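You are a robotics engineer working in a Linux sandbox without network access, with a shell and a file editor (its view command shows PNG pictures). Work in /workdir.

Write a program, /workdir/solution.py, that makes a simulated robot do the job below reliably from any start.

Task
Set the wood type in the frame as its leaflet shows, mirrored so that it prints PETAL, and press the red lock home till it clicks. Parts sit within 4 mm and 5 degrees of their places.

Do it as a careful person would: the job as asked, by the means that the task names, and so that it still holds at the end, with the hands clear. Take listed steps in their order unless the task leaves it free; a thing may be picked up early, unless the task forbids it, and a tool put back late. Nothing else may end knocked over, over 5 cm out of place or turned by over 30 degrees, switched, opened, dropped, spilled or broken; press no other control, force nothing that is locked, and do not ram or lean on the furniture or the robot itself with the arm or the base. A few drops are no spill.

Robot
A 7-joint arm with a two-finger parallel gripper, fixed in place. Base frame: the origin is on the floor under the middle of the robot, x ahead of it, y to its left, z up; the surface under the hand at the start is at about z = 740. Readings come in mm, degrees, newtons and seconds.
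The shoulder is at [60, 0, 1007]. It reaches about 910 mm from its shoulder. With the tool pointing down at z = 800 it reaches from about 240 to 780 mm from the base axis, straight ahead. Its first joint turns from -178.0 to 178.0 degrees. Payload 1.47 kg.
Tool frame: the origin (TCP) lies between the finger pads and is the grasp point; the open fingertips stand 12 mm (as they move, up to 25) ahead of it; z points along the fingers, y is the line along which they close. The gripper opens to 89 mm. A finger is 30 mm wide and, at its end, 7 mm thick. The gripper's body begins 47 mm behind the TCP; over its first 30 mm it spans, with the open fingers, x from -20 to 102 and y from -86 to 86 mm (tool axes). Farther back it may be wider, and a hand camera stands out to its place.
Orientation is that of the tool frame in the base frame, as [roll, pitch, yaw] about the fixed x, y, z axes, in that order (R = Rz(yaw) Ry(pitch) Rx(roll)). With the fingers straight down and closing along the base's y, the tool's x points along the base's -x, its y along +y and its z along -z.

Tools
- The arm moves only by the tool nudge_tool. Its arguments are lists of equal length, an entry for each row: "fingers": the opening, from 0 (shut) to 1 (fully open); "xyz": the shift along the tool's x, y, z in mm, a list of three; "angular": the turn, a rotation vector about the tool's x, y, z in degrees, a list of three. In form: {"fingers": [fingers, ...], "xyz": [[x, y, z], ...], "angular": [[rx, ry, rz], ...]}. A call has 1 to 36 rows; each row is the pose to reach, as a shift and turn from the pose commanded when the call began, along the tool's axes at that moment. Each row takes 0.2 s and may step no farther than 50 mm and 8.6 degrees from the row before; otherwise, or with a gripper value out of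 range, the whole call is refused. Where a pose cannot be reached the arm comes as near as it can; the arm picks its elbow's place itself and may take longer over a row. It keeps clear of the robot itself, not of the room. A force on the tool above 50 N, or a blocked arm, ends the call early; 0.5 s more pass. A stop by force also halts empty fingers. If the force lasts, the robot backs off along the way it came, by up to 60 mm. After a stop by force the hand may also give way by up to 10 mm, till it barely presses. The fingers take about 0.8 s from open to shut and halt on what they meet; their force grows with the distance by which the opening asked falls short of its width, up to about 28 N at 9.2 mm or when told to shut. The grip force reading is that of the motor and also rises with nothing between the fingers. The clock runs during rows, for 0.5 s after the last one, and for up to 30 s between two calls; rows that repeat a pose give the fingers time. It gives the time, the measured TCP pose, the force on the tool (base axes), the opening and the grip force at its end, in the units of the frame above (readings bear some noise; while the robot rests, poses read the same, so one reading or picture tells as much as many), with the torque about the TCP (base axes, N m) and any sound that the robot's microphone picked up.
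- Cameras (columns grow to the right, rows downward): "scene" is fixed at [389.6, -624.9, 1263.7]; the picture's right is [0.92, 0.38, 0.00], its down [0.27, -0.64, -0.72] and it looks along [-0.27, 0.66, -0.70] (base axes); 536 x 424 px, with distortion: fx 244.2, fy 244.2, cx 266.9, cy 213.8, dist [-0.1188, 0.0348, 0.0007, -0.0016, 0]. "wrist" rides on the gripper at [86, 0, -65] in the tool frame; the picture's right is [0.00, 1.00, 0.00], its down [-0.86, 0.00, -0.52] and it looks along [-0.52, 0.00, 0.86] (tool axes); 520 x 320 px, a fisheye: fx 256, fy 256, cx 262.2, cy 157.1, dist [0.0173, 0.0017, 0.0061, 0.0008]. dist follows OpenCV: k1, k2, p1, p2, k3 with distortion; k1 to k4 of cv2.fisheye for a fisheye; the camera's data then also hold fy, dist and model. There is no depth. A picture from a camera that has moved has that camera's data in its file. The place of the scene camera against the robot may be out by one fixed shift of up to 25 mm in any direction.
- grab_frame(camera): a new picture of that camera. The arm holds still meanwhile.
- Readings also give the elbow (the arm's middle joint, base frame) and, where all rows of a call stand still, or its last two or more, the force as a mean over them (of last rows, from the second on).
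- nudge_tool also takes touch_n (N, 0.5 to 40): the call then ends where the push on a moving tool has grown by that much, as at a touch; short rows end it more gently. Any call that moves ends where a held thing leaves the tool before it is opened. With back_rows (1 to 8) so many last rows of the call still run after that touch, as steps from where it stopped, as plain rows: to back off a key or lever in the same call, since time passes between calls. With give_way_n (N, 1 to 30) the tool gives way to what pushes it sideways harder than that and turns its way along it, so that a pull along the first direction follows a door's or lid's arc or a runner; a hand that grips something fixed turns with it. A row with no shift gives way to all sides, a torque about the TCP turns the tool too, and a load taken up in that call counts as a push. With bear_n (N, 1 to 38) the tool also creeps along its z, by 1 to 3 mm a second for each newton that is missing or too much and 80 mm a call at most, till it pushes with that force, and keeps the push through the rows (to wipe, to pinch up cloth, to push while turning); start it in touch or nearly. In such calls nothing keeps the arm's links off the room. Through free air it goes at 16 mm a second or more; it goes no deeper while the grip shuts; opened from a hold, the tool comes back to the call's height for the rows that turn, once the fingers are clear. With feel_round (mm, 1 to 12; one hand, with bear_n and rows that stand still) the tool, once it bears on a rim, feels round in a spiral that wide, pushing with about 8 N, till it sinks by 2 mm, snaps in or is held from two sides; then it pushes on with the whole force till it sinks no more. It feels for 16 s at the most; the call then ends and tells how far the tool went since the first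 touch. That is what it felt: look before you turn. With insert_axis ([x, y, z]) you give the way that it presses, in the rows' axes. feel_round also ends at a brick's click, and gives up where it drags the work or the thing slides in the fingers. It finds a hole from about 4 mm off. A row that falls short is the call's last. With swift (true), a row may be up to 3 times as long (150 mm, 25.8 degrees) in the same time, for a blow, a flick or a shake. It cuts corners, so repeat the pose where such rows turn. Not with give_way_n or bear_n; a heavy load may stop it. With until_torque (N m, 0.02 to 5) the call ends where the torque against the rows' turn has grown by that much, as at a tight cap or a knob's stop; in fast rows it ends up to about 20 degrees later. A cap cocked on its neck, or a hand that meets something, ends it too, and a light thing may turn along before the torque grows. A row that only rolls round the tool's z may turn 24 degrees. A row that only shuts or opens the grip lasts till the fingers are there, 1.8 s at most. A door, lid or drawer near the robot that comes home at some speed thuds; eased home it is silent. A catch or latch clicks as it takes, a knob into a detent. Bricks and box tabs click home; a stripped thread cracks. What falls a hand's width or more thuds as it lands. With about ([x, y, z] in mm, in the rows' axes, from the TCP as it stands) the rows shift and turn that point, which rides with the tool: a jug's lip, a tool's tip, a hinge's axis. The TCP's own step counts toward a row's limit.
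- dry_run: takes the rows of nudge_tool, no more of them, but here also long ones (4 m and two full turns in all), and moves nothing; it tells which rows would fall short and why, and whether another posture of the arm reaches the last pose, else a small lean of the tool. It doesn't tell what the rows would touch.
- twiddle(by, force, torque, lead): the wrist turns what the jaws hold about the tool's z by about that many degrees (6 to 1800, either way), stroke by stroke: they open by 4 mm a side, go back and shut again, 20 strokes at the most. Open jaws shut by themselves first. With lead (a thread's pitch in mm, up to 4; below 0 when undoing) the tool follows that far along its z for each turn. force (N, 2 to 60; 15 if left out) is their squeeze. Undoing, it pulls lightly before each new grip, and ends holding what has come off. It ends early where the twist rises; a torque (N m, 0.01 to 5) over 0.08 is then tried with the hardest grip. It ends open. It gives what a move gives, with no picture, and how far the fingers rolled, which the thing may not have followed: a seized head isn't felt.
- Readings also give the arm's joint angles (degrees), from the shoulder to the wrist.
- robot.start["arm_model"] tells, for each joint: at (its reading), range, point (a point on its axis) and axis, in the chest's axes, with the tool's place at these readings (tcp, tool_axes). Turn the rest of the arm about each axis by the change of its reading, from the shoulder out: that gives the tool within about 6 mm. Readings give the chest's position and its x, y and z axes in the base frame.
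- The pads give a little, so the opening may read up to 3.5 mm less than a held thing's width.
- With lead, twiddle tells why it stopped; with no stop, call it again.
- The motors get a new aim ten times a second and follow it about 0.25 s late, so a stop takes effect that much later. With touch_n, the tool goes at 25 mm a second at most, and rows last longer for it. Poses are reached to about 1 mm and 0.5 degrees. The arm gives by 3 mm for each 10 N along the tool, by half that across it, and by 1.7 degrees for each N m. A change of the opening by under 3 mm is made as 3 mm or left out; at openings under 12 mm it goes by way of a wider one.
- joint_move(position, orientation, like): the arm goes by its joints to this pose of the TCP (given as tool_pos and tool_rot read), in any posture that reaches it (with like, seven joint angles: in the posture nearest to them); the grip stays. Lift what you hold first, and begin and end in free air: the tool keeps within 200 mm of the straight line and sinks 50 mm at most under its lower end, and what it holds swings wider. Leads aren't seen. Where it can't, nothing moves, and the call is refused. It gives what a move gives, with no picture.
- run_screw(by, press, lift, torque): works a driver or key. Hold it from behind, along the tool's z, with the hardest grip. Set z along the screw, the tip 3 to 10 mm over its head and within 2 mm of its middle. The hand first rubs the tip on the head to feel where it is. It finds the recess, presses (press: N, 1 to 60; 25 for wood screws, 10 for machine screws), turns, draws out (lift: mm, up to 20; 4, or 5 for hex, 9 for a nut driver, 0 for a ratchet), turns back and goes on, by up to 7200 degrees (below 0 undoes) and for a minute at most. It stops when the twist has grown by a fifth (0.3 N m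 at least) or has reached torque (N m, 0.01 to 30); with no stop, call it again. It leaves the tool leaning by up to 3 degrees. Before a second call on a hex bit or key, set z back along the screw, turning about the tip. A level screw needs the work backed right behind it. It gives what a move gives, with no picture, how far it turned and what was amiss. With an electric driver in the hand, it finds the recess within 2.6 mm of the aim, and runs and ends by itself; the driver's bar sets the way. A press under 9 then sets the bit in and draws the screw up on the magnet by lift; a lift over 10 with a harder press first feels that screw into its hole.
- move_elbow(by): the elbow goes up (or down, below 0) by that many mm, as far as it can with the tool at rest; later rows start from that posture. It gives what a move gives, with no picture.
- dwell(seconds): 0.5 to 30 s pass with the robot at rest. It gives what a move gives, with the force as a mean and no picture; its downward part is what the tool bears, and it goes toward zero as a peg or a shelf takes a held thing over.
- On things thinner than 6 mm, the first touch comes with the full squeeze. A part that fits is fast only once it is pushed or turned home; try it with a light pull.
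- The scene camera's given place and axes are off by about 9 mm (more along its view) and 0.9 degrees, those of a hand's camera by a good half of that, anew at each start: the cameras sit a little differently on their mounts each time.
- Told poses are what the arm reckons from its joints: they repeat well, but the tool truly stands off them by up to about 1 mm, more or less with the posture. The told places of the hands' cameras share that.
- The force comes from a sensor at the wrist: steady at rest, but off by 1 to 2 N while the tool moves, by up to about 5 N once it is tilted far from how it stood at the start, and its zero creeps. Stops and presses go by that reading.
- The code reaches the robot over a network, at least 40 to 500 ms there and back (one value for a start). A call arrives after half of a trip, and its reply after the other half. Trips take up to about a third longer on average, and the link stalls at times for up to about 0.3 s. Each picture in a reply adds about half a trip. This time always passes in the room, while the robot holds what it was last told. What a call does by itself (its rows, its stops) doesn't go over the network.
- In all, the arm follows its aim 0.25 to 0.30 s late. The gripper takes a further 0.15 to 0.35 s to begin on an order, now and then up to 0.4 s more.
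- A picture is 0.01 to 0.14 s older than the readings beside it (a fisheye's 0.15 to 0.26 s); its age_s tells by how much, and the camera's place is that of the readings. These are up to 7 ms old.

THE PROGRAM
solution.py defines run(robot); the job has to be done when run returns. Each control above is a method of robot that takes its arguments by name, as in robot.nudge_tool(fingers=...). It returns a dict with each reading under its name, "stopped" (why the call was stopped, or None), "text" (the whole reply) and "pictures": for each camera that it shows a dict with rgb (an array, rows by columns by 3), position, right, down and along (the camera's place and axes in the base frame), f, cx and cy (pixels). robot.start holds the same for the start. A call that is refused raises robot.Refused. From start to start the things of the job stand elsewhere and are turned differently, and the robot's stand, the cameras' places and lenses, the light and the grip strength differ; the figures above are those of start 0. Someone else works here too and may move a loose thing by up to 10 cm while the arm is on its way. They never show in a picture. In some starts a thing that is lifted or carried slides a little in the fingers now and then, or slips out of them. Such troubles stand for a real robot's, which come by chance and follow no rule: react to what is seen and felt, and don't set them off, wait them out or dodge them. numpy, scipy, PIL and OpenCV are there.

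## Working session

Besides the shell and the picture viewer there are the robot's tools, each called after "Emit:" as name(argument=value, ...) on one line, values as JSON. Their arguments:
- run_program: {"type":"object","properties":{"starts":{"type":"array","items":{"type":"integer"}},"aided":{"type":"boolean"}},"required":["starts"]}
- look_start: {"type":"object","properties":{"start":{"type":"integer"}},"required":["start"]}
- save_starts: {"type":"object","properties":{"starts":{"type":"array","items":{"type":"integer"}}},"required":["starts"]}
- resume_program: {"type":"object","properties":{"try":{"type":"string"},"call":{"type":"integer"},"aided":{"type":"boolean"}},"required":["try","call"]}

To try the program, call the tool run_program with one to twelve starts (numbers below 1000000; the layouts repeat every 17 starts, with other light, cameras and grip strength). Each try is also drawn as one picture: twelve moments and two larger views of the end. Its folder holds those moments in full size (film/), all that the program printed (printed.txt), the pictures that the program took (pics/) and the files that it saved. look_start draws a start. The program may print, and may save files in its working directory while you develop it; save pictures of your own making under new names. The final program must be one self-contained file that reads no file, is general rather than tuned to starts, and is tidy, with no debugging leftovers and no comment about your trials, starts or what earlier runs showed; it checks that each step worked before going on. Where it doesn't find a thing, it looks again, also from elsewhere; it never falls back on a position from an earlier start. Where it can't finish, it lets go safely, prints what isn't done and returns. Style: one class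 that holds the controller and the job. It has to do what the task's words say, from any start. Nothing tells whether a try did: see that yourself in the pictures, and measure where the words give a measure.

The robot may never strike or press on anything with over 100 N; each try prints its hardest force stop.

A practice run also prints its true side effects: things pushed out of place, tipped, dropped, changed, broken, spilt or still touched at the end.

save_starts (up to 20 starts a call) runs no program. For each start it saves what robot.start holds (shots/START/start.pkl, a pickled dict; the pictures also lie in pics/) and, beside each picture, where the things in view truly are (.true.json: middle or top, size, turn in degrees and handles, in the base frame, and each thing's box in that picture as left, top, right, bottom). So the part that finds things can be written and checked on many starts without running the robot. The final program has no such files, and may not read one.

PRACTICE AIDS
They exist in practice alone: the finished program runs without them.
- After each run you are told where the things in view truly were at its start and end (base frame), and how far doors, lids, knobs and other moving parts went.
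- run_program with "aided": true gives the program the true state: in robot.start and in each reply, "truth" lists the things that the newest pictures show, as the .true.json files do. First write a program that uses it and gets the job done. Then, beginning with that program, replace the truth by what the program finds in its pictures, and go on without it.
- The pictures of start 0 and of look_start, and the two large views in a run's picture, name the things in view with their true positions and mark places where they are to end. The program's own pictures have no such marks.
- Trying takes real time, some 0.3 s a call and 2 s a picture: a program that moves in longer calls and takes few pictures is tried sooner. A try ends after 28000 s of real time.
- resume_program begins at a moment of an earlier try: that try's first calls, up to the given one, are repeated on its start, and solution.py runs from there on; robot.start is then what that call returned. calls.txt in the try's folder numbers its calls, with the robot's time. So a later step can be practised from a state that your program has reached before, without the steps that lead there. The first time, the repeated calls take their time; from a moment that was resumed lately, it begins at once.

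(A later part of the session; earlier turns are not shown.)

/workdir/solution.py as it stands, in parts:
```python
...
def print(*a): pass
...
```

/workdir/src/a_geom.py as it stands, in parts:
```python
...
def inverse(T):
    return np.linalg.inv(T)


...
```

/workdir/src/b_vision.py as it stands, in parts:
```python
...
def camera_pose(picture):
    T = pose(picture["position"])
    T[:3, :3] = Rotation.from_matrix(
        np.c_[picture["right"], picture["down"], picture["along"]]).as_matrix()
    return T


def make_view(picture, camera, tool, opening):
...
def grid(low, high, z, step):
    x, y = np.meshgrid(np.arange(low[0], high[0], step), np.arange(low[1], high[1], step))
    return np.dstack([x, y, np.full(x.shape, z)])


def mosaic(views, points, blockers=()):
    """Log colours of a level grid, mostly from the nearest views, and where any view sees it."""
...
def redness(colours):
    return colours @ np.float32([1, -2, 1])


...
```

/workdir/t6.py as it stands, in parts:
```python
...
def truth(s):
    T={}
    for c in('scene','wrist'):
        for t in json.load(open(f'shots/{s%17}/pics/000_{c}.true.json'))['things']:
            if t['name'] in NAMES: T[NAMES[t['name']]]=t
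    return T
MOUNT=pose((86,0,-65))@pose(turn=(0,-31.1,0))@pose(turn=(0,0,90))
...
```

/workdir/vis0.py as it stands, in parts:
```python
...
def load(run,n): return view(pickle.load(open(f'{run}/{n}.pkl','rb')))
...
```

```bash
cd /workdir && cat src/b_vision.py && cat t6.py && cat base.py
```

```text
# ---------------------------------------------------------------- pictures

def camera_pose(picture):
    T = pose(picture["position"])
    T[:3, :3] = Rotation.from_matrix(
        np.c_[picture["right"], picture["down"], picture["along"]]).as_matrix()
    return T


def make_view(picture, camera, tool, opening):
    image = np.asarray(picture["rgb"], np.float32)
    steps = norm(cv2.blur(image[:, 1:] - image[:, :-1], (1, 3)))
    return SimpleNamespace(
        image=image, camera=camera, tool=tool, grain=max(1.0, float(np.median(steps))),
        focus=np.array([picture["f"], picture.get("fy", picture["f"])]),
        centre=np.array([picture["cx"], picture["cy"]]), dist=np.array(picture["dist"]),
        fingers=[(tool @ T, half + 2.0) for T, half in finger_boxes(opening)], glyphs=None)


def project(view, points):
    q = (points - view.camera[:3, 3]) @ view.camera[:3, :3]
    radius = np.hypot(q[..., 0], q[..., 1]) + 1e-9
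    angle = np.arctan2(radius, q[..., 2])
    bent = angle * np.polyval(np.r_[view.dist[::-1], 1], angle ** 2)
    return q[..., :2] * (bent / radius)[..., None] * view.focus + view.centre


def visible(view, points, blockers=()):
    """Which points lie well inside the picture, hidden by neither fingers nor blockers."""
    flat = points.reshape(-1, 3)
    uv = project(view, flat)
    rows, columns = view.image.shape[:2]
    seen = ((uv > 4) & (uv < (columns - 5, rows - 24))).all(1)
    seen &= norm((uv - view.centre) / view.focus) < 1.05
    seen[seen] = ~hidden(view.camera[:3, 3], flat[seen], view.fingers + list(blockers))
    return seen.reshape(points.shape[:-1])


def sample(image, uv):
    """The picture's colours at a two-dimensional array of places."""
    uv = uv.astype(np.float32)
    return cv2.remap(image, uv[..., 0], uv[..., 1], cv2.INTER_CUBIC,
                     borderMode=cv2.BORDER_REPLICATE)


def log_colours(view, points):
    return np.log(np.maximum(sample(view.image, project(view, points)), 0) + 8)


def grid(low, high, z, step):
    x, y = np.meshgrid(np.arange(low[0], high[0], step), np.arange(low[1], high[1], step))
    return np.dstack([x, y, np.full(x.shape, z)])


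def mosaic(views, points, blockers=()):
    """Log colours of a level grid, mostly from the nearest views, and where any view sees it."""
    total, weights = np.zeros(points.shape), np.zeros(points.shape[:2])
    for view in views:
        weight = visible(view, points, blockers) * (250 / norm(points - view.camera[:3, 3])) ** 10
        total += log_colours(view, points) * weight[..., None]
        weights += weight
    seen = weights > 0
    colours = total / (weights[..., None] + 1e-30)
    colours[~seen] = np.median(colours[seen], axis=0) if seen.any() else 0
    return colours.astype(np.float32), seen


def yellowness(colours):
    return colours @ np.float32([0.5, 0.5, -1])


def redness(colours):
    return colours @ np.float32([1, -2, 1])


def correlation(a, b):
    a, b = a - a.mean(), b - b.mean()
    return float(a @ b / (norm(a) * norm(b) + 1e-9))


# ---------------------------------------------------------------- fitting edges

def edge_offsets(thing, T, view, blockers, radius):
    """Seeks the visible edges of a thing within a radius (pixels) of where pose T puts them.

    Returns for each sample its point, how its offset changes as the point moves, the offset,
    the sample's weight and how clear the edge is there.
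    """
    eye, rows = view.camera[:3, 3], thing.edges
    points = apply(T, rows[:, :3])
    along, face, other, bright = (rows[:, i:i + 3] @ T[:3, :3].T for i in (3, 6, 9, 12))
    sight = (eye - points) / norm(eye - points)[:, None]
    facing_1, facing_2 = (face * sight).sum(1), (other * sight).sum(1)
    keep = np.maximum(facing_1, facing_2) > 0.12
    keep[keep] = visible(view, points[keep], solids(thing, T, -0.5) + blockers)
    crease = (np.minimum(facing_1, facing_2) > 0) & ((face * other).sum(1) < 0.5)
    bright[crease] = 0
    points, along, bright, weight = points[keep], along[keep], bright[keep], rows[keep, 15]
    if len(points) < 3:
        return points[:0], points[:0], weight[:0], weight[:0], weight[:0]

    uv = project(view, points)
    slopes = np.stack([(project(view, points + d) - uv) * 100 for d in np.eye(3) / 100], -1)
    tangent = np.einsum("nij,nj->ni", slopes, along)
    tangent /= norm(tangent)[:, None]
    normal = tangent[:, ::-1] * (-1, 1)
    gain = np.einsum("ni,nij->nj", normal, slopes)
    sign = np.sign((gain * bright).sum(1))

    pairs = cKDTree(uv).query_pairs(5.0, output_type="ndarray")
    i, j = pairs.T
    apart = np.abs(((uv[i] - uv[j]) * normal[i]).sum(1))
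    crowded = (np.abs((normal[i] * normal[j]).sum(1)) > 0.95) & (apart > 0.8) & (apart < 2.4)
    weight[pairs[crowded].ravel()] *= 0.25

    steps = np.arange(-radius - 1, radius + 1.01, 0.5)
    line = uv[:, None] + steps[:, None] * normal[:, None]
    profile = sum(sample(view.image, line + k * tangent[:, None]) for k in (-1, 0, 1)) / 3
    change = profile[:, 2:] - profile[:, :-2]
    strength = norm(change) * (change.sum(2) * sign[:, None] >= 0)
    left, middle, right = strength[:, :-2], strength[:, 1:-1], strength[:, 2:]
    merit = ((middle > left) & (middle >= right)) * np.minimum(middle, 25)
    merit = merit * np.exp(-(steps[2:-2] / radius) ** 2)
    best = np.arange(len(uv)), merit.argmax(1)
    bend = np.minimum(left[best] - 2 * middle[best] + right[best], -1e-6)
    offset = steps[2:-2][best[1]] + np.clip(0.25 * (left[best] - right[best]) / bend, -0.5, 0.5)
    clear = (merit[best] > 0) * np.clip(middle[best] / (view.grain * 2 + 3) - 0.5, 0, 1)
    return points, gain, offset, weight, clear


def fit(thing, guess, views, sigma, blockers=(), radius=5, axes=np.eye(3), mount=False):
    """Fits a thing's edges to the views; sigma is the doubt about the guess, along the axes.

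    Returns the pose, the share of the visible edges that were found in place, and the weight
    of those found. With mount, the camera's place on the hand is fitted too, and is returned
    as a correction.
    """
    stiffness = np.diag(1 / np.r_[sigma, [5.0] * 3 + [0.7] * 3 if mount else [1e-4] * 6] ** 2)
    x, degree = np.zeros(12), np.pi / 180

    def state():
        turned = pose(turn=axes @ x[3:6]) @ guess
        return placed(turned, guess[:3, 3] + axes @ x[:3]), pose(x[6:9], x[9:])

    for reach in [r for r in (14, 12, 10, 8, 6, 5, 4, 3, 3) if r <= radius] + [2, 2, 1.5]:
        T, correction = state()
        matrix, vector, found, shown = stiffness.copy(), -stiffness @ x, 0.0, 1e-6
        for view in views:
            view = SimpleNamespace(**{**vars(view), "camera": view.camera @ correction})
            points, gain, offset, weight, clear = edge_offsets(thing, T, view, list(blockers), reach)
            eye, camera_axes = view.camera[:3, 3], view.camera[:3, :3]
            jacobian = np.c_[gain @ axes, np.cross(points - T[:3, 3], gain) @ axes * degree,
                             -gain @ camera_axes,
                             -np.cross(points - eye, gain) @ camera_axes * degree]
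            trust = 2.0 * weight * clear / (1 + (offset / (0.25 * reach)) ** 2)
            matrix += jacobian.T @ (jacobian * trust[:, None])
            vector += jacobian.T @ (trust * offset)
            found += (weight * clear * (np.abs(offset) < 0.8)).sum()
            shown += weight.sum()
        x += np.linalg.solve(matrix, vector)
    T, correction = state()
    return SimpleNamespace(pose=T, share=found / shown, found=found, correction=correction)


# ---------------------------------------------------------------- recognising things

def match_pattern(channels, points, step, pattern, size, angles, count=3):
    """The best places of a level pattern in a mosaic, as (score, pose).

    pattern(x, y) gives what each channel should show, and where that counts.
    """
    offsets = np.arange(-(size // step), size // step + 1) * step
    x, y = np.meshgrid(offsets, offsets)
    pad = len(offsets) // 2
    padded = [cv2.copyMakeBorder(c - np.median(c), *[pad] * 4, cv2.BORDER_CONSTANT)
              for c in channels]
    best, best_angle = np.full(points.shape[:2], -1.0), np.zeros(points.shape[:2])
    for angle in angles:
        c, s = np.cos(np.radians(angle)), np.sin(np.radians(angle))
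        shapes, mask = pattern(c * x + s * y, c * y - s * x)
        window, score = np.float32(mask / mask.sum()), 0
        for image, shape in zip(padded, shapes):
            shape = (shape - shape[mask].mean()) / shape[mask].std() * window
            mean, square, both = (cv2.matchTemplate(a, np.float32(b), cv2.TM_CCORR) for a, b
                                  in ((image, window), (image ** 2, window), (image, shape)))
            score = score + both / np.sqrt(np.maximum(square - mean ** 2, 0) + 0.04 ** 2)
        score = score / len(channels)
        best_angle[score > best] = angle
        best = np.maximum(best, score)
    results = []
    for _ in range(count):
        at = np.unravel_index(best.argmax(), best.shape)
        results.append((best[at], pose(points[at], (0, 0, best_angle[at]))))
        best[norm(points - points[at]) < 25] = -1
    return results


def within(x, y, half):
    return (np.abs(x) < half[0]) & (np.abs(y) < half[1])


def frame_pattern(x, y):
    walls = within(x, y, WALLS) & ~within(x, y, CHANNEL)
    return (-1.0 * walls, -1.0 * within(x, y, PLATE)), within(x, y, np.add(PLATE, 16))


def leaflet_pattern(x, y):
    half = LEAFLET_WIDTH / 2
    sheet = (y > 0) & (np.abs(x) < half)
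    ends = within(np.abs(x) - half, y - 15, (45, 15))
    return (-1.0 * sheet,), within(x, y, (half, 14)) | ends


def bar_pattern(x, y):
    half = np.array(BAR_SIZE) / 2 + (0, 1)
    return (-1.0 * within(x, y, half),), within(x, y, half + 12)


def glyph_bank(blocks, step=1.25, size=16):
    """Templates of the blocks' faces at all turns, for find_glyphs."""
    x, y = np.meshgrid(*[np.arange(-size, size + 1) * step] * 2)
    labels, shapes, masks = [], [], []
    for block, angle in product(blocks, np.arange(0, 360, 7.5)):
        c, s = np.cos(np.radians(angle)), np.sin(np.radians(angle))
        u, v = c * x + s * y, c * y - s * x
        mask = within(u, v, block.half - 1).ravel()
        shape = sample(block.ink, np.dstack([u, v]) * 10 + 240).ravel()
        shape = (shape - shape[mask].mean()) / shape[mask].std()
        labels.append((block.name, angle))
        masks.append(mask / mask.sum())
        shapes.append(shape * masks[-1])
    return SimpleNamespace(step=step, size=size, labels=labels,
                           shapes=np.float32(shapes).T, masks=np.float32(masks).T)


def find_glyphs(view, bank, z, blockers):
    """The printing faces that a view shows at about height z, as (score, name, face pose)."""
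    eye, size = view.camera[:3, 3], bank.size
    span = min(330.0, 2.0 * (eye[2] - z))
    points = grid(eye - span, eye + span, z, bank.step)
    light = log_colours(view, points)[..., :2].mean(2)
    disc = cv2.getStructuringElement(cv2.MORPH_ELLIPSE, (15, 15))
    inked = cv2.morphologyEx(cv2.GaussianBlur(light, (0, 0), 0.7), cv2.MORPH_BLACKHAT, disc)
    inked = cv2.GaussianBlur(inked, (0, 0), 5)
    likely = (inked > 0.07) & (inked > 0.55 * cv2.dilate(inked, disc))
    likely &= norm(points[..., :2] - eye[:2]) < span - (size + 1) * bank.step
    likely[likely] = visible(view, points[likely], blockers)
    rows, columns = np.nonzero(likely)
    windows = np.lib.stride_tricks.sliding_window_view(np.exp(light - 5), (2 * size + 1,) * 2)
    patches = windows[rows - size, columns - size].reshape(len(rows), len(bank.masks))
    mean = patches @ bank.masks
    spread = np.maximum(patches ** 2 @ bank.masks - mean ** 2, 0) + (0.06 * mean) ** 2
    scores = patches @ bank.shapes / np.sqrt(spread)
    best, places, found = scores.max(1), points[rows, columns], []
    while len(best) and best.max() > 0.6:
        i = best.argmax()
        name, angle = bank.labels[scores[i].argmax()]
        found.append((float(best[i]), name, pose(places[i], (0, 0, angle))))
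        best[norm(places - places[i]) < 15] = 0
    return found


def face_points(half_x, half_y, z):
    return grid((-half_x, -half_y), (half_x + 0.01, half_y + 0.01), z, 0.5)


def face_shown(view, T, points, blockers):
    """Which of these points on the top face of a part a view shows, if it shows most of them."""
    sight = view.camera[:3, 3] - points.mean((0, 1))
    seen = visible(view, points, blockers)
    return seen if sight @ T[:3, 2] > 0.3 * norm(sight) and seen.mean() > 0.5 else None


def ink_match(block, T, views, blockers):
    """How well the best view shows a block's glyph where pose T puts it."""
    face = face_points(*block.half[:2] - 1.2, INK_HEIGHT - block.half[2])
    expected, points, best = sample(block.ink, face[..., :2] * 10 + 240), apply(T, face), 0.0
    for view in views:
        seen = face_shown(view, T, points, blockers)
        if seen is not None:
            light = np.exp(log_colours(view, points)[..., :2].mean(2))
            best = max(best, correlation(light[seen], expected[seen]))
    return best


def button_contrast(lock, T, views, blockers):
    """For each view of the lock's top face, how much less red its middle is than the rest."""
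    face = face_points(5, 14, lock.half[2] + BUTTON_HEIGHT)
    button, rest = norm(face[..., :2]) < 3, np.abs(face[..., 1]) > 9
    points, results = apply(T, face), []
    for view in views:
        seen = face_shown(view, T, points, blockers)
        if seen is not None and (seen & button).any() and (seen & rest).any():
            red = redness(log_colours(view, points))
            results.append(1 - np.median(red[seen & button])
                           / max(0.3, np.median(red[seen & rest])))
    return results


import glob,pickle,time,json,sys
exec(open('src/a_geom.py').read()+open('src/b_vision.py').read())
np.set_printoptions(precision=1,suppress=True,linewidth=170)
NAMES={'type frame':'frame','fern ornament block':'fern','tulip ornament block':'tulip','spacing bar':'bar','red spring lock':'lock','type setting leaflet':'leaflet',**{f'letter {c.lower()} block':c for c in 'PETAL'}}
def truth(s):
    T={}
    for c in('scene','wrist'):
        for t in json.load(open(f'shots/{s%17}/pics/000_{c}.true.json'))['things']:
            if t['name'] in NAMES: T[NAMES[t['name']]]=t
    return T
MOUNT=pose((86,0,-65))@pose(turn=(0,-31.1,0))@pose(turn=(0,0,90))
parts=make_parts();frame=make_frame();leaf=make_leaflet();bank=glyph_bank(parts[1:8])
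for r in sorted(glob.glob('runs/00[67]_start*'),key=lambda s:int(s.split('start')[1])):
    s=int(r.split('start')[1]);tr=truth(s);V=[];t0=time.time()
    for d in pickle.load(open(r+'/survey.pkl','rb')):
        p=d['pictures']['wrist'];c=camera_pose(p);V.append(make_view(p,c,c@inverse(MOUNT),89))
    pts=grid((300,-560),(980,560),742,4);col,seen=mosaic(V,pts)
    L=match_pattern([yellowness(col)],pts,4,leaflet_pattern,260,np.arange(-130,-49,2.))
    pts=grid((300,-560),(900,560),755,4);col,seen=mosaic(V,pts,solids(leaf,L[0][1]))
    F=match_pattern([col.mean(2),yellowness(col)],pts,4,frame_pattern,144,np.arange(0,180,5.))
    f=fit(frame,placed(F[0][1],[*F[0][1][:2,3],740]),V,[10,10,3,.01,.01,5],solids(leaf,L[0][1]),8)
    e=lambda n,T:(np.r_[T[:2,3]-tr[n]['centre'][:2],(heading(T[:3,0])-tr[n]['yaw']+90)%180-90])
    bl=solids(leaf,L[0][1])+solids(frame,f.pose,3)
    pts=grid((250,-600),(900,600),755,3);col,seen=mosaic(V,pts,bl)
    B=match_pattern([col.mean(2)],pts,3,bar_pattern,111,np.arange(0,180,3.))
    print(s,'leaf %.2f %.2f'%(L[0][0],L[1][0]),L[0][1][:2,3],round(heading(L[0][1][:3,0])),'frame %.2f %.2f'%(F[0][0],F[2][0]),e('frame',F[0][1]),e('frame',f.pose),'%.2f'%f.share,'bar %.2f %.2f'%(B[0][0],B[2][0]),e('bar',B[0][1]),'%.0fs'%(time.time()-t0))
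    G=[g for v in V for g in find_glyphs(v,bank,766,bl)];out=''
    for n,w in LINE:
        good=[g[0] for g in G if g[1]==n and norm(g[2][:2,3]-tr[n]['centre'][:2])<22];bad=[g[0] for g in G if g[1]==n and norm(g[2][:2,3]-tr[n]['centre'][:2])>=22]
        out+=' %s %d/%d/%d'%(n,len(good),100*max(good+[0]),100*max(bad+[0]))
    print('    ',out,'%.0fs'%(time.time()-t0),'grain %.1f'%V[8].grain)
import numpy as np, cv2, pickle
from scipy.spatial.transform import Rotation as Rot
def down(yaw, tilt=0):
    # yaw: direction the camera looks along; tilt>0: fingers lean forward (away from camera)
    return (Rot.from_euler('z',yaw,degrees=True)*Rot.from_euler('y',-tilt,degrees=True)*Rot.from_matrix(np.diag([-1.,1,-1])))
class B:
    def __init__(s,robot):
        s.r=robot; s.last=robot.start; s.p=np.array(s.last['tool_pos'],float); s.R=Rot.from_euler('xyz',s.last['tool_rot'],degrees=True); s.g=1.0; s.n=0
    def sync(s):
        s.p=np.array(s.last['tool_pos'],float); s.R=Rot.from_euler('xyz',s.last['tool_rot'],degrees=True)
    def go(s,p,R=None,g=None,step=40,astep=8,**kw):
        p=np.array(p,float); R=R or s.R; g=s.g if g is None else g
        d=s.R.inv().apply(p-s.p); w=(s.R.inv()*R).as_rotvec(degrees=True)
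        n=int(max(1,np.ceil(np.linalg.norm(d)/step),np.ceil(np.linalg.norm(w)/astep)))
        s.last=s.r.nudge_tool(fingers=[g]*n,xyz=[list(d*(i+1)/n) for i in range(n)],angular=[list(w*(i+1)/n) for i in range(n)],**kw)
        s.p=p;s.R=R;s.g=g
        err=np.array(s.last['tool_pos'])-p
        print('go',np.round(p,1),'err',np.round(err,1),'F',s.last['contact_force'],'w',s.last['gripper_width'],s.last['stopped'],'t',s.last['time_s'])
        if s.last['stopped']: s.sync()
        return s.last
    def snap(s,name,cam='wrist'):
        r=s.r.grab_frame(camera=cam); pickle.dump(r,open(name+'.pkl','wb')); return r
def fk(M,q):
    R=np.eye(3);t=np.zeros(3);pts=[];axs=[]
    for a,p,d in zip(np.array(M['axis']),np.array(M['point']),np.radians(np.array(q)-M['at'])):
        pts.append(R@p+t);axs.append(R@a)
        Q=Rot.from_rotvec(a/np.linalg.norm(a)*d).as_matrix()
        t=t+R@(p-Q@p);R=R@Q
    return R@M['tcp']+t+[0,0,1007],R@np.array(M['tool_axes']).T,np.array(pts)+[0,0,1007],np.array(axs)
def ik(M,p,R):
    al=np.degrees(np.arctan2(p[1],p[0]-60)); Rm=R.as_matrix(); psi=np.degrees(np.arctan2(-Rm[0,1],Rm[1,1]))
    q=np.array([al,20,0,90,0,70,(al-psi)%360-180.]); q0=q.copy()
    for i in range(60):
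        x,Q,pts,axs=fk(M,q)
        e=np.r_[p-x,200*Rot.from_matrix(Rm@Q.T).as_rotvec()]
        J=np.vstack([np.cross(axs,x-pts).T,200*axs.T]); J[:,2]=0
        q=q+np.clip(np.degrees(J.T@np.linalg.solve(J@J.T+100*np.eye(6),e)),-15,15)
    return q,np.linalg.norm(e)
def jm(s,p,R):
    q,e=ik(s.r.start['arm_model'],np.array(p,float),R)
    s.last=s.r.joint_move(position=[float(a) for a in p],orientation=[float(a) for a in R.as_euler('xyz',degrees=True)],like=[float(a) for a in np.clip(q,-174,174)])
    s.p=np.array(p,float);s.R=R
    print('jm',p,np.round(q),round(e,1),'got',s.last['joint angles'],np.round(s.last['tool_pos']-s.p,1),s.last['time_s'],s.last['stopped'])
B.jm=jm
```

```bash
cd /workdir && sed -i 's|half = np.array(BAR_SIZE) / 2 + (0, 1)|half = np.array(BAR_SIZE[:2]) / 2 + (0, 1)|' src/b_vision.py && time python3 t6.py; cat solution.py; cat shots/0/pics/000_scene.true.json | head -c 3000
```

```text
0 leaf 0.82 0.72 [708. -20.] -86 frame 0.72 0.52 [3. 3. 3.] [2.1 4.6 1.8] 0.40 bar 0.59 0.58 [243. 799.  -3.] 2s
      fern 2/87/77 L 6/91/80 A 2/93/89 T 4/92/63 E 3/90/0 P 3/90/62 tulip 2/89/88 3s grain 2.8
1 leaf 0.82 0.74 [772.  56.] -94 frame 0.71 0.52 [ 7. -6. -2.] [ 5.6 -5.4  0.2] 0.34 bar 0.70 0.65 [ 22. 269.  12.] 2s
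      fern 3/87/74 L 3/92/90 A 2/91/0 T 3/92/64 E 1/88/0 P 3/89/0 tulip 2/87/62 3s grain 3.4
2 leaf 0.85 0.73 [752.  16.] -96 frame 0.72 0.49 [-7.  0.  0.] [-6.  -1.7  0.2] 0.49 bar 0.73 0.69 [-407.  310.    0.] 2s
      fern 2/89/69 L 3/90/78 A 3/91/0 T 5/91/66 E 3/88/0 P 2/93/62 tulip 3/90/0 3s grain 3.4
3 leaf 0.82 0.69 [756.  40.] -90 frame 0.75 0.52 [ 2.  0. -1.] [-0.1 -0.9 -0.2] 0.47 bar 0.77 0.68 [-62. 341.  60.] 2s
      fern 3/90/66 L 4/90/77 A 3/90/0 T 2/89/68 E 2/88/0 P 3/93/66 tulip 4/91/0 3s grain 2.5
4 leaf 0.86 0.74 [776. -76.] -90 frame 0.68 0.50 [13. -2.  2.] [10.4 -1.4  0.2] 0.31 bar 0.75 0.74 [103. 208.   0.] 2s
      fern 3/86/73 L 1/88/77 A 3/92/66 T 1/94/65 E 5/88/0 P 3/93/61 tulip 3/90/0 3s grain 2.9
5 leaf 0.80 0.73 [720.  16.] -92 frame 0.71 0.53 [ 2.  1. -3.] [ 0.  -0.1 -0.2] 0.45 bar 0.70 0.66 [-27. 310.  39.] 2s
      fern 3/91/73 L 3/93/76 A 3/93/0 T 2/90/68 E 3/89/0 P 3/92/62 tulip 3/92/0 3s grain 2.5
6 leaf 0.88 0.69 [884. -44.] -84 frame 0.73 0.48 [ 6. -4.  2.] [ 6.2 -1.2  0.2] 0.55 bar 0.77 0.66 [-3. -5.  0.] 2s
      fern 2/90/73 L 6/90/78 A 1/80/0 T 4/91/64 E 2/87/0 P 1/89/0 tulip 1/92/64 3s grain 2.6
7 leaf 0.86 0.67 [788. -92.] -90 frame 0.71 0.47 [-5. -6.  0.] [-5.8 -3.3  0.1] 0.31 bar 0.67 0.56 [-22.  -3.   0.] 2s
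      fern 2/88/73 L 5/84/77 A 1/86/69 T 3/90/66 E 3/80/0 P 3/91/61 tulip 4/89/0 3s grain 3.2
8 leaf 0.86 0.74 [832.  12.] -92 frame 0.77 0.52 [2. 2. 0.] [2.6 2.1 0.8] 0.33 bar 0.72 0.67 [157. 409.  -1.] 2s
      fern 3/88/72 L 3/91/83 A 2/94/67 T 2/84/66 E 1/90/0 P 1/87/62 tulip 2/91/0 3s grain 2.4
9 leaf 0.85 0.70 [724. -24.] -80 frame 0.76 0.55 [ 0. -2.  0.] [ 0.2 -4.7 -0.7] 0.44 bar 0.74 0.65 [-18. 263.  15.] 2s
      fern 4/90/76 L 5/91/80 A 2/94/0 T 0/0/66 E 4/88/0 P 3/93/62 tulip 4/93/68 3s grain 2.4
10 leaf 0.82 0.73 [828.  24.] -92 frame 0.72 0.53 [ 2. -6. -2.] [ 2.7 -7.  -1.2] 0.46 bar 0.70 0.67 [107. 377.   0.] 2s
      fern 3/88/70 L 5/95/74 A 2/92/61 T 2/93/64 E 4/92/0 P 1/89/64 tulip 1/89/64 3s grain 2.6
11 leaf 0.88 0.68 [808. -40.] -90 frame 0.68 0.52 [ 1. -4.  2.] [ 1.5 -5.   0.5] 0.46 bar 0.68 0.60 [-14.  -3.   1.] 2s
      fern 3/89/73 L 2/92/79 A 2/92/61 T 3/91/64 E 3/85/0 P 3/93/61 tulip 2/91/60 3s grain 3.0
29 leaf 0.79 0.75 [736.  28.] -100 frame 0.66 0.46 [4. 2. 2.] [5.9 2.3 0.7] 0.34 bar 0.73 0.65 [-66. 281. -84.] 2s
      fern 3/92/71 L 5/92/79 A 3/91/0 T 2/90/64 E 3/89/0 P 3/94/60 tulip 3/93/66 3s grain 2.1
30 leaf 0.82 0.67 [708.  68.] -94 frame 0.71 0.50 [ 6. -1.  0.] [ 3.6 -3.2  0.3] 0.31 bar 0.69 0.61 [ 42. 266.   6.] 2s
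      fern 2/90/72 L 4/93/78 A 3/91/62 T 2/89/64 E 3/90/0 P 3/94/64 tulip 4/91/61 3s grain 3.7
31 leaf 0.82 0.67 [700.  72.] -92 frame 0.73 0.54 [ 4. -1.  0.] [ 0.7 -0.2 -0.3] 0.57 bar 0.72 0.63 [ 39. 239.  -6.] 2s
      fern 3/90/80 L 2/90/84 A 3/91/62 T 4/91/66 E 2/89/0 P 3/94/0 tulip 5/92/64 3s grain 2.1
32 leaf 0.83 0.73 [ 700. -160.] -90 frame 0.70 0.50 [ 2. -7.  1.] [-0.7 -4.9  0.1] 0.44 bar 0.72 0.65 [-12. -10.   0.] 2s
      fern 2/87/82 L 2/92/82 A 3/92/64 T 4/92/67 E 1/88/0 P 3/95/61 tulip 5/93/0 3s grain 2.7
33 leaf 0.87 0.72 [ 708. -140.] -84 frame 0.75 0.47 [ 1. -1.  0.] [ 1.3 -2.1 -0.2] 0.78 bar 0.70 0.65 [ 93. 117.   6.] 2s
      fern 2/92/82 L 3/95/78 A 3/93/0 T 3/91/69 E 3/91/0 P 3/95/61 tulip 3/92/0 3s grain 2.9
import numpy as np, cv2, pickle
from scipy.spatial.transform import Rotation as Rot
def down(yaw, tilt=0):
    # yaw: direction the camera looks along; tilt>0: fingers lean forward (away from camera)
    return (Rot.from_euler('z',yaw,degrees=True)*Rot.from_euler('y',-tilt,degrees=True)*Rot.from_matrix(np.diag([-1.,1,-1])))
class B:
    def __init__(s,robot):
        s.r=robot; s.last=robot.start; s.p=np.array(s.last['tool_pos'],float); s.R=Rot.from_euler('xyz',s.last['tool_rot'],degrees=True); s.g=1.0; s.n=0
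    def sync(s):
        s.p=np.array(s.last['tool_pos'],float); s.R=Rot.from_euler('xyz',s.last['tool_rot'],degrees=True)
    def go(s,p,R=None,g=None,step=40,astep=8,**kw):
        p=np.array(p,float); R=R or s.R; g=s.g if g is None else g
        d=s.R.inv().apply(p-s.p); w=(s.R.inv()*R).as_rotvec(degrees=True)
        n=int(max(1,np.ceil(np.linalg.norm(d)/step),np.ceil(np.linalg.norm(w)/astep)))
        s.last=s.r.nudge_tool(fingers=[g]*n,xyz=[list(d*(i+1)/n) for i in range(n)],angular=[list(w*(i+1)/n) for i in range(n)],**kw)
        s.p=p;s.R=R;s.g=g
        err=np.array(s.last['tool_pos'])-p
        print('go',np.round(p,1),'err',np.round(err,1),'F',s.last['contact_force'],'w',s.last['gripper_width'],s.last['stopped'],'t',s.last['time_s'])
        if s.last['stopped']: s.sync()
        return s.last
    def snap(s,name,cam='wrist'):
        r=s.r.grab_frame(camera=cam); pickle.dump(r,open(name+'.pkl','wb')); return r
def fk(M,q):
    R=np.eye(3);t=np.zeros(3);pts=[];axs=[]
    for a,p,d in zip(np.array(M['axis']),np.array(M['point']),np.radians(np.array(q)-M['at'])):
        pts.append(R@p+t);axs.append(R@a)
        Q=Rot.from_rotvec(a/np.linalg.norm(a)*d).as_matrix()
        t=t+R@(p-Q@p);R=R@Q
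    return R@M['tcp']+t+[0,0,1007],R@np.array(M['tool_axes']).T,np.array(pts)+[0,0,1007],np.array(axs)
def ik(M,p,R):
    al=np.degrees(np.arctan2(p[1],p[0]-60)); Rm=R.as_matrix(); psi=np.degrees(np.arctan2(-Rm[0,1],Rm[1,1]))
    q=np.array([al,20,0,90,0,70,(al-psi)%360-180.]); q0=q.copy()
    for i in range(60):
        x,Q,pts,axs=fk(M,q)
        e=np.r_[p-x,200*Rot.from_matrix(Rm@Q.T).as_rotvec()]
        J=np.vstack([np.cross(axs,x-pts).T,200*axs.T]); J[:,2]=0
        q=q+np.clip(np.degrees(J.T@np.linalg.solve(J@J.T+100*np.eye(6),e)),-15,15)
    return q,np.linalg.norm(e)
def jm(s,p,R):
    q,e=ik(s.r.start['arm_model'],np.array(p,float),R)
    s.last=s.r.joint_move(position=[float(a) for a in p],orientation=[float(a) for a in R.as_euler('xyz',degrees=True)],like=[float(a) for a in np.clip(q,-174,174)])
    s.p=np.array(p,float);s.R=R
    print('jm',p,np.round(q),round(e,1),'got',s.last['joint angles'],np.round(s.last['tool_pos']-s.p,1),s.last['time_s'],s.last['stopped'])
B.jm=jm
def print(*a): pass
def run(robot):
    b=B(robot); V=[]
    def at(r,a,z=915): return [60+r*np.cos(np.radians(a)),r*np.sin(np.radians(a)),z]
    b.jm(at(380,-50,980),down(-50+270))
    for r,beta,az in ((380,270,(-72,-46,-20,6,32)),(610,90,(48,31,14,-3,-20,-37))):
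        for a in az:
            if a==48: b.jm(at(r,a),down(a+beta))
            else: b.go(at(r,a),down(a+beta))
            d=robot.grab_frame(camera='wrist'); d.update({k:b.last[k] for k in('tool_pos','tool_rot','gripper_width','joint angles')}); V.append(d)
    pickle.dump(V,open('survey.pkl','wb'))
{"time_s": 0.0, "things": [{"name": "type frame", "centre": [545.0, -35.0, 749.0], "size": [223.0, 90.0, 18.0], "yaw": -88.0, "tilt": 0, "foot_top_z": [740.0, 758.0], "box": [376, 199, 413, 262]}, {"name": "fern ornament block", "centre": [520.0, -295.0, 758.0], "size": [30.0, 34.0, 23.0], "yaw": -90.0, "tilt": 0, "foot_top_z": [746.0, 769.0], "box": [369, 290, 390, 313]}, {"name": "letter l block", "centre": [415.0, -111.0, 752.0], "size": [19.0, 34.0, 23.0], "yaw": 21.0, "tilt": 0, "foot_top_z": [740.0, 763.0], "box": [340, 225, 351, 239]}, {"name": "letter a block", "centre": [596.0, 303.0, 758.0], "size": [27.0, 34.0, 23.0], "yaw": -45.0, "tilt": 0, "foot_top_z": [746.0, 769.0], "box": [403, 164, 417, 175]}, {"name": "letter t block", "centre": [533.0, 161.0, 758.0], "size": [24.0, 34.0, 23.0], "yaw": 137.0, "tilt": 0, "foot_top_z": [746.0, 769.0], "box": [386, 180, 400, 192]}, {"name": "letter e block", "centre": [654.0, -89.0, 752.0], "size": [20.0, 34.0, 23.0], "yaw": 59.0, "tilt": 0, "foot_top_z": [740.0, 763.0], "box": [425, 242, 445, 260]}, {"name": "letter p block", "centre": [529.0, 240.0, 758.0], "size": [22.0, 34.0, 23.0], "yaw": -89.0, "tilt": 0, "foot_top_z": [746.0, 769.0], "box": [386, 169, 398, 179]}, {"name": "tulip ornament block", "centre": [614.0, 207.0, 758.0], "size": [26.0, 34.0, 23.0], "yaw": -89.0, "tilt": 0, "foot_top_z": [746.0, 769.0], "box": [410, 179, 423, 191]}, {"name": "spacing bar", "centre": [610.0, -295.0, 754.0], "size": [188.0, 14.0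, 16.0], "yaw": -90.0, "tilt": 0, "foot_top_z": [746.0, 762.0], "box": [412, 277, 431, 363]}, {"name": "red spring lock", "centre": [417.0, -251.0, 749.0], "size": [18.0, 34.0, 22.0], "yaw": -81.0, "tilt": 90, "foot_top_z": [740.0, 758.0], "box": [328, 266, 344, 280]}, {"name": "type block board", "centre": [573.0, 241.0, 744.0], "size": [220.0, 200.0, 9.0], "yaw": -89.0, "tilt": 0, "foot_top_z": [740.0, 749.0], "box": [373, 158, 435, 205]}]}
real	0m55.097s
user	1m17.469s
sys	0m3.256s
```

View /workdir/start0/pics/000_scene.png

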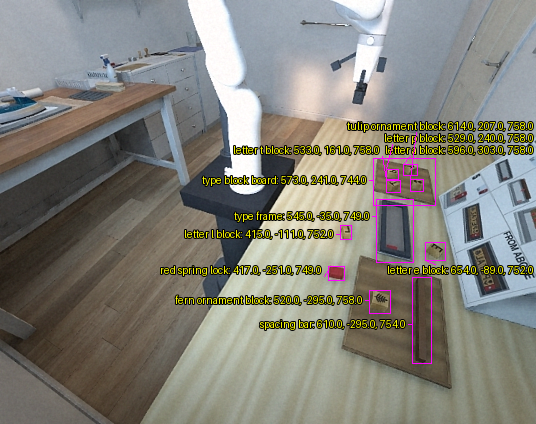

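```bash
cd /workdir && cat > t7.py <<'E'
import glob,pickle,time,json,sys
exec(open('t6.py').read().split("for r in sorted")[0])
ims=[]
for s in (0,3,9):
    r=glob.glob('runs/00[67]_start%d'%s)[0];tr=truth(s);V=[]
    for d in pickle.load(open(r+'/survey.pkl','rb')):
        p=d['pictures']['wrist'];c=camera_pose(p);V.append(make_view(p,c,c@inverse(MOUNT),89))
    pts=grid((150,-700),(950,650),755,1.5);col,seen=mosaic(V,pts)
    im=np.clip(np.exp(col)-8,0,255).astype(np.uint8); ims.append(im[::-1])
    print(s,tr['bar'],tr['T'])
cv2.imwrite('pics/m.png',np.hstack(ims)[...,::-1])
E
python3 t7.py
```

```text
0 {'name': 'spacing bar', 'centre': [610.0, -295.0, 754.0], 'size': [188.0, 14.0, 16.0], 'yaw': -90.0, 'tilt': 0, 'foot_top_z': [746.0, 762.0], 'box': [3, 205, 54, 224]} {'name': 'letter t block', 'centre': [533.0, 161.0, 758.0], 'size': [24.0, 34.0, 23.0], 'yaw': 137.0, 'tilt': 0, 'foot_top_z': [746.0, 769.0], 'box': [178, 191, 207, 221]}
3 {'name': 'spacing bar', 'centre': [663.0, -260.0, 754.0], 'size': [188.0, 14.0, 16.0], 'yaw': -90.0, 'tilt': 0, 'foot_top_z': [746.0, 762.0], 'box': [36, 213, 101, 232]} {'name': 'letter t block', 'centre': [807.0, 302.0, 752.0], 'size': [24.0, 34.0, 23.0], 'yaw': -28.0, 'tilt': 0, 'foot_top_z': [740.0, 763.0], 'box': [312, 267, 332, 285]}
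9 {'name': 'spacing bar', 'centre': [610.0, -245.0, 754.0], 'size': [188.0, 14.0, 16.0], 'yaw': -90.0, 'tilt': 0, 'foot_top_z': [746.0, 762.0], 'box': [157, 189, 248, 204]} {'name': 'letter t block', 'centre': [782.0, 257.0, 752.0], 'size': [24.0, 34.0, 23.0], 'yaw': -147.0, 'tilt': 0, 'foot_top_z': [740.0, 763.0], 'box': [394, 234, 411, 251]}
```

View /workdir/pics/m.png

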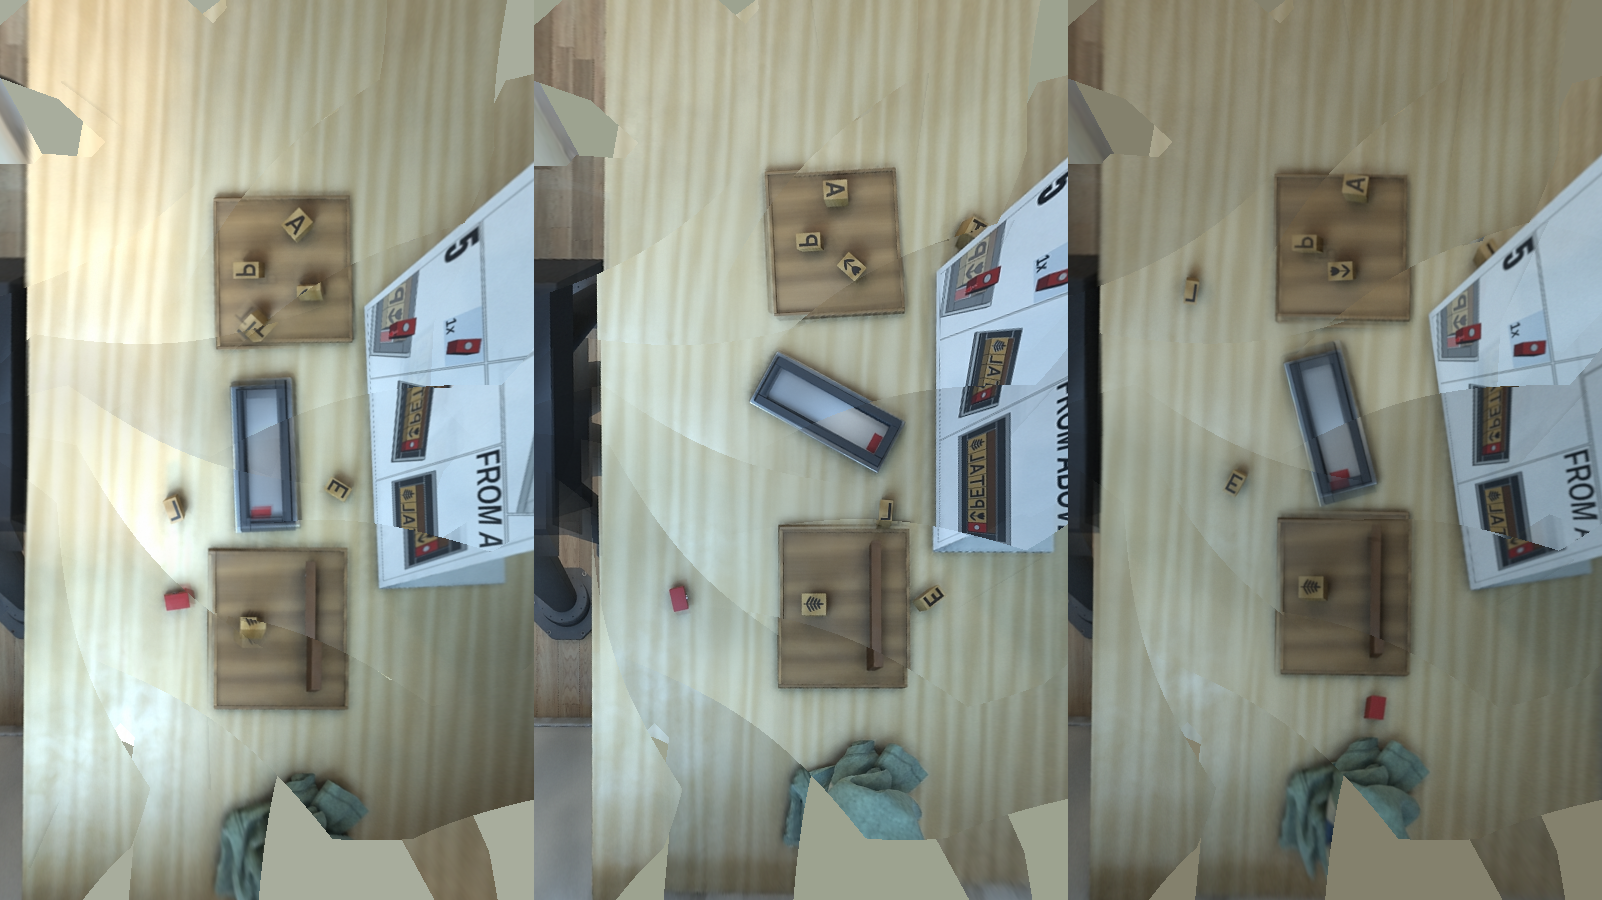

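```bash
cd /workdir && cat > t7.py <<'E'
import glob,pickle,time,json,sys
exec(open('t6.py').read().split("for r in sorted")[0])
ims=[]
for s in (0,2,3,9,29,33):
    r=glob.glob('runs/00[67]_start%d'%s)[0];tr=truth(s);V=[]
    for d in pickle.load(open(r+'/survey.pkl','rb')):
        p=d['pictures']['wrist'];c=camera_pose(p);V.append(make_view(p,c,c@inverse(MOUNT),89))
    pts=grid((300,-660),(900,150),760,2.5);col,seen=mosaic(V,pts)
    a=np.clip(np.exp(col)-8,0,255).astype(np.uint8)
    g=lambda x:np.dstack([np.clip(x,0,255).astype(np.uint8)]*3)
    ims.append(np.vstack([a[::-1],g(100+400*(col[...,0]-col[...,1]))[::-1],g(128+600*redness(col))[::-1]]))
cv2.imwrite('pics/m.png',np.hstack(ims)[...,::-1])
E
python3 t7.py
```

```text
(no output)
```

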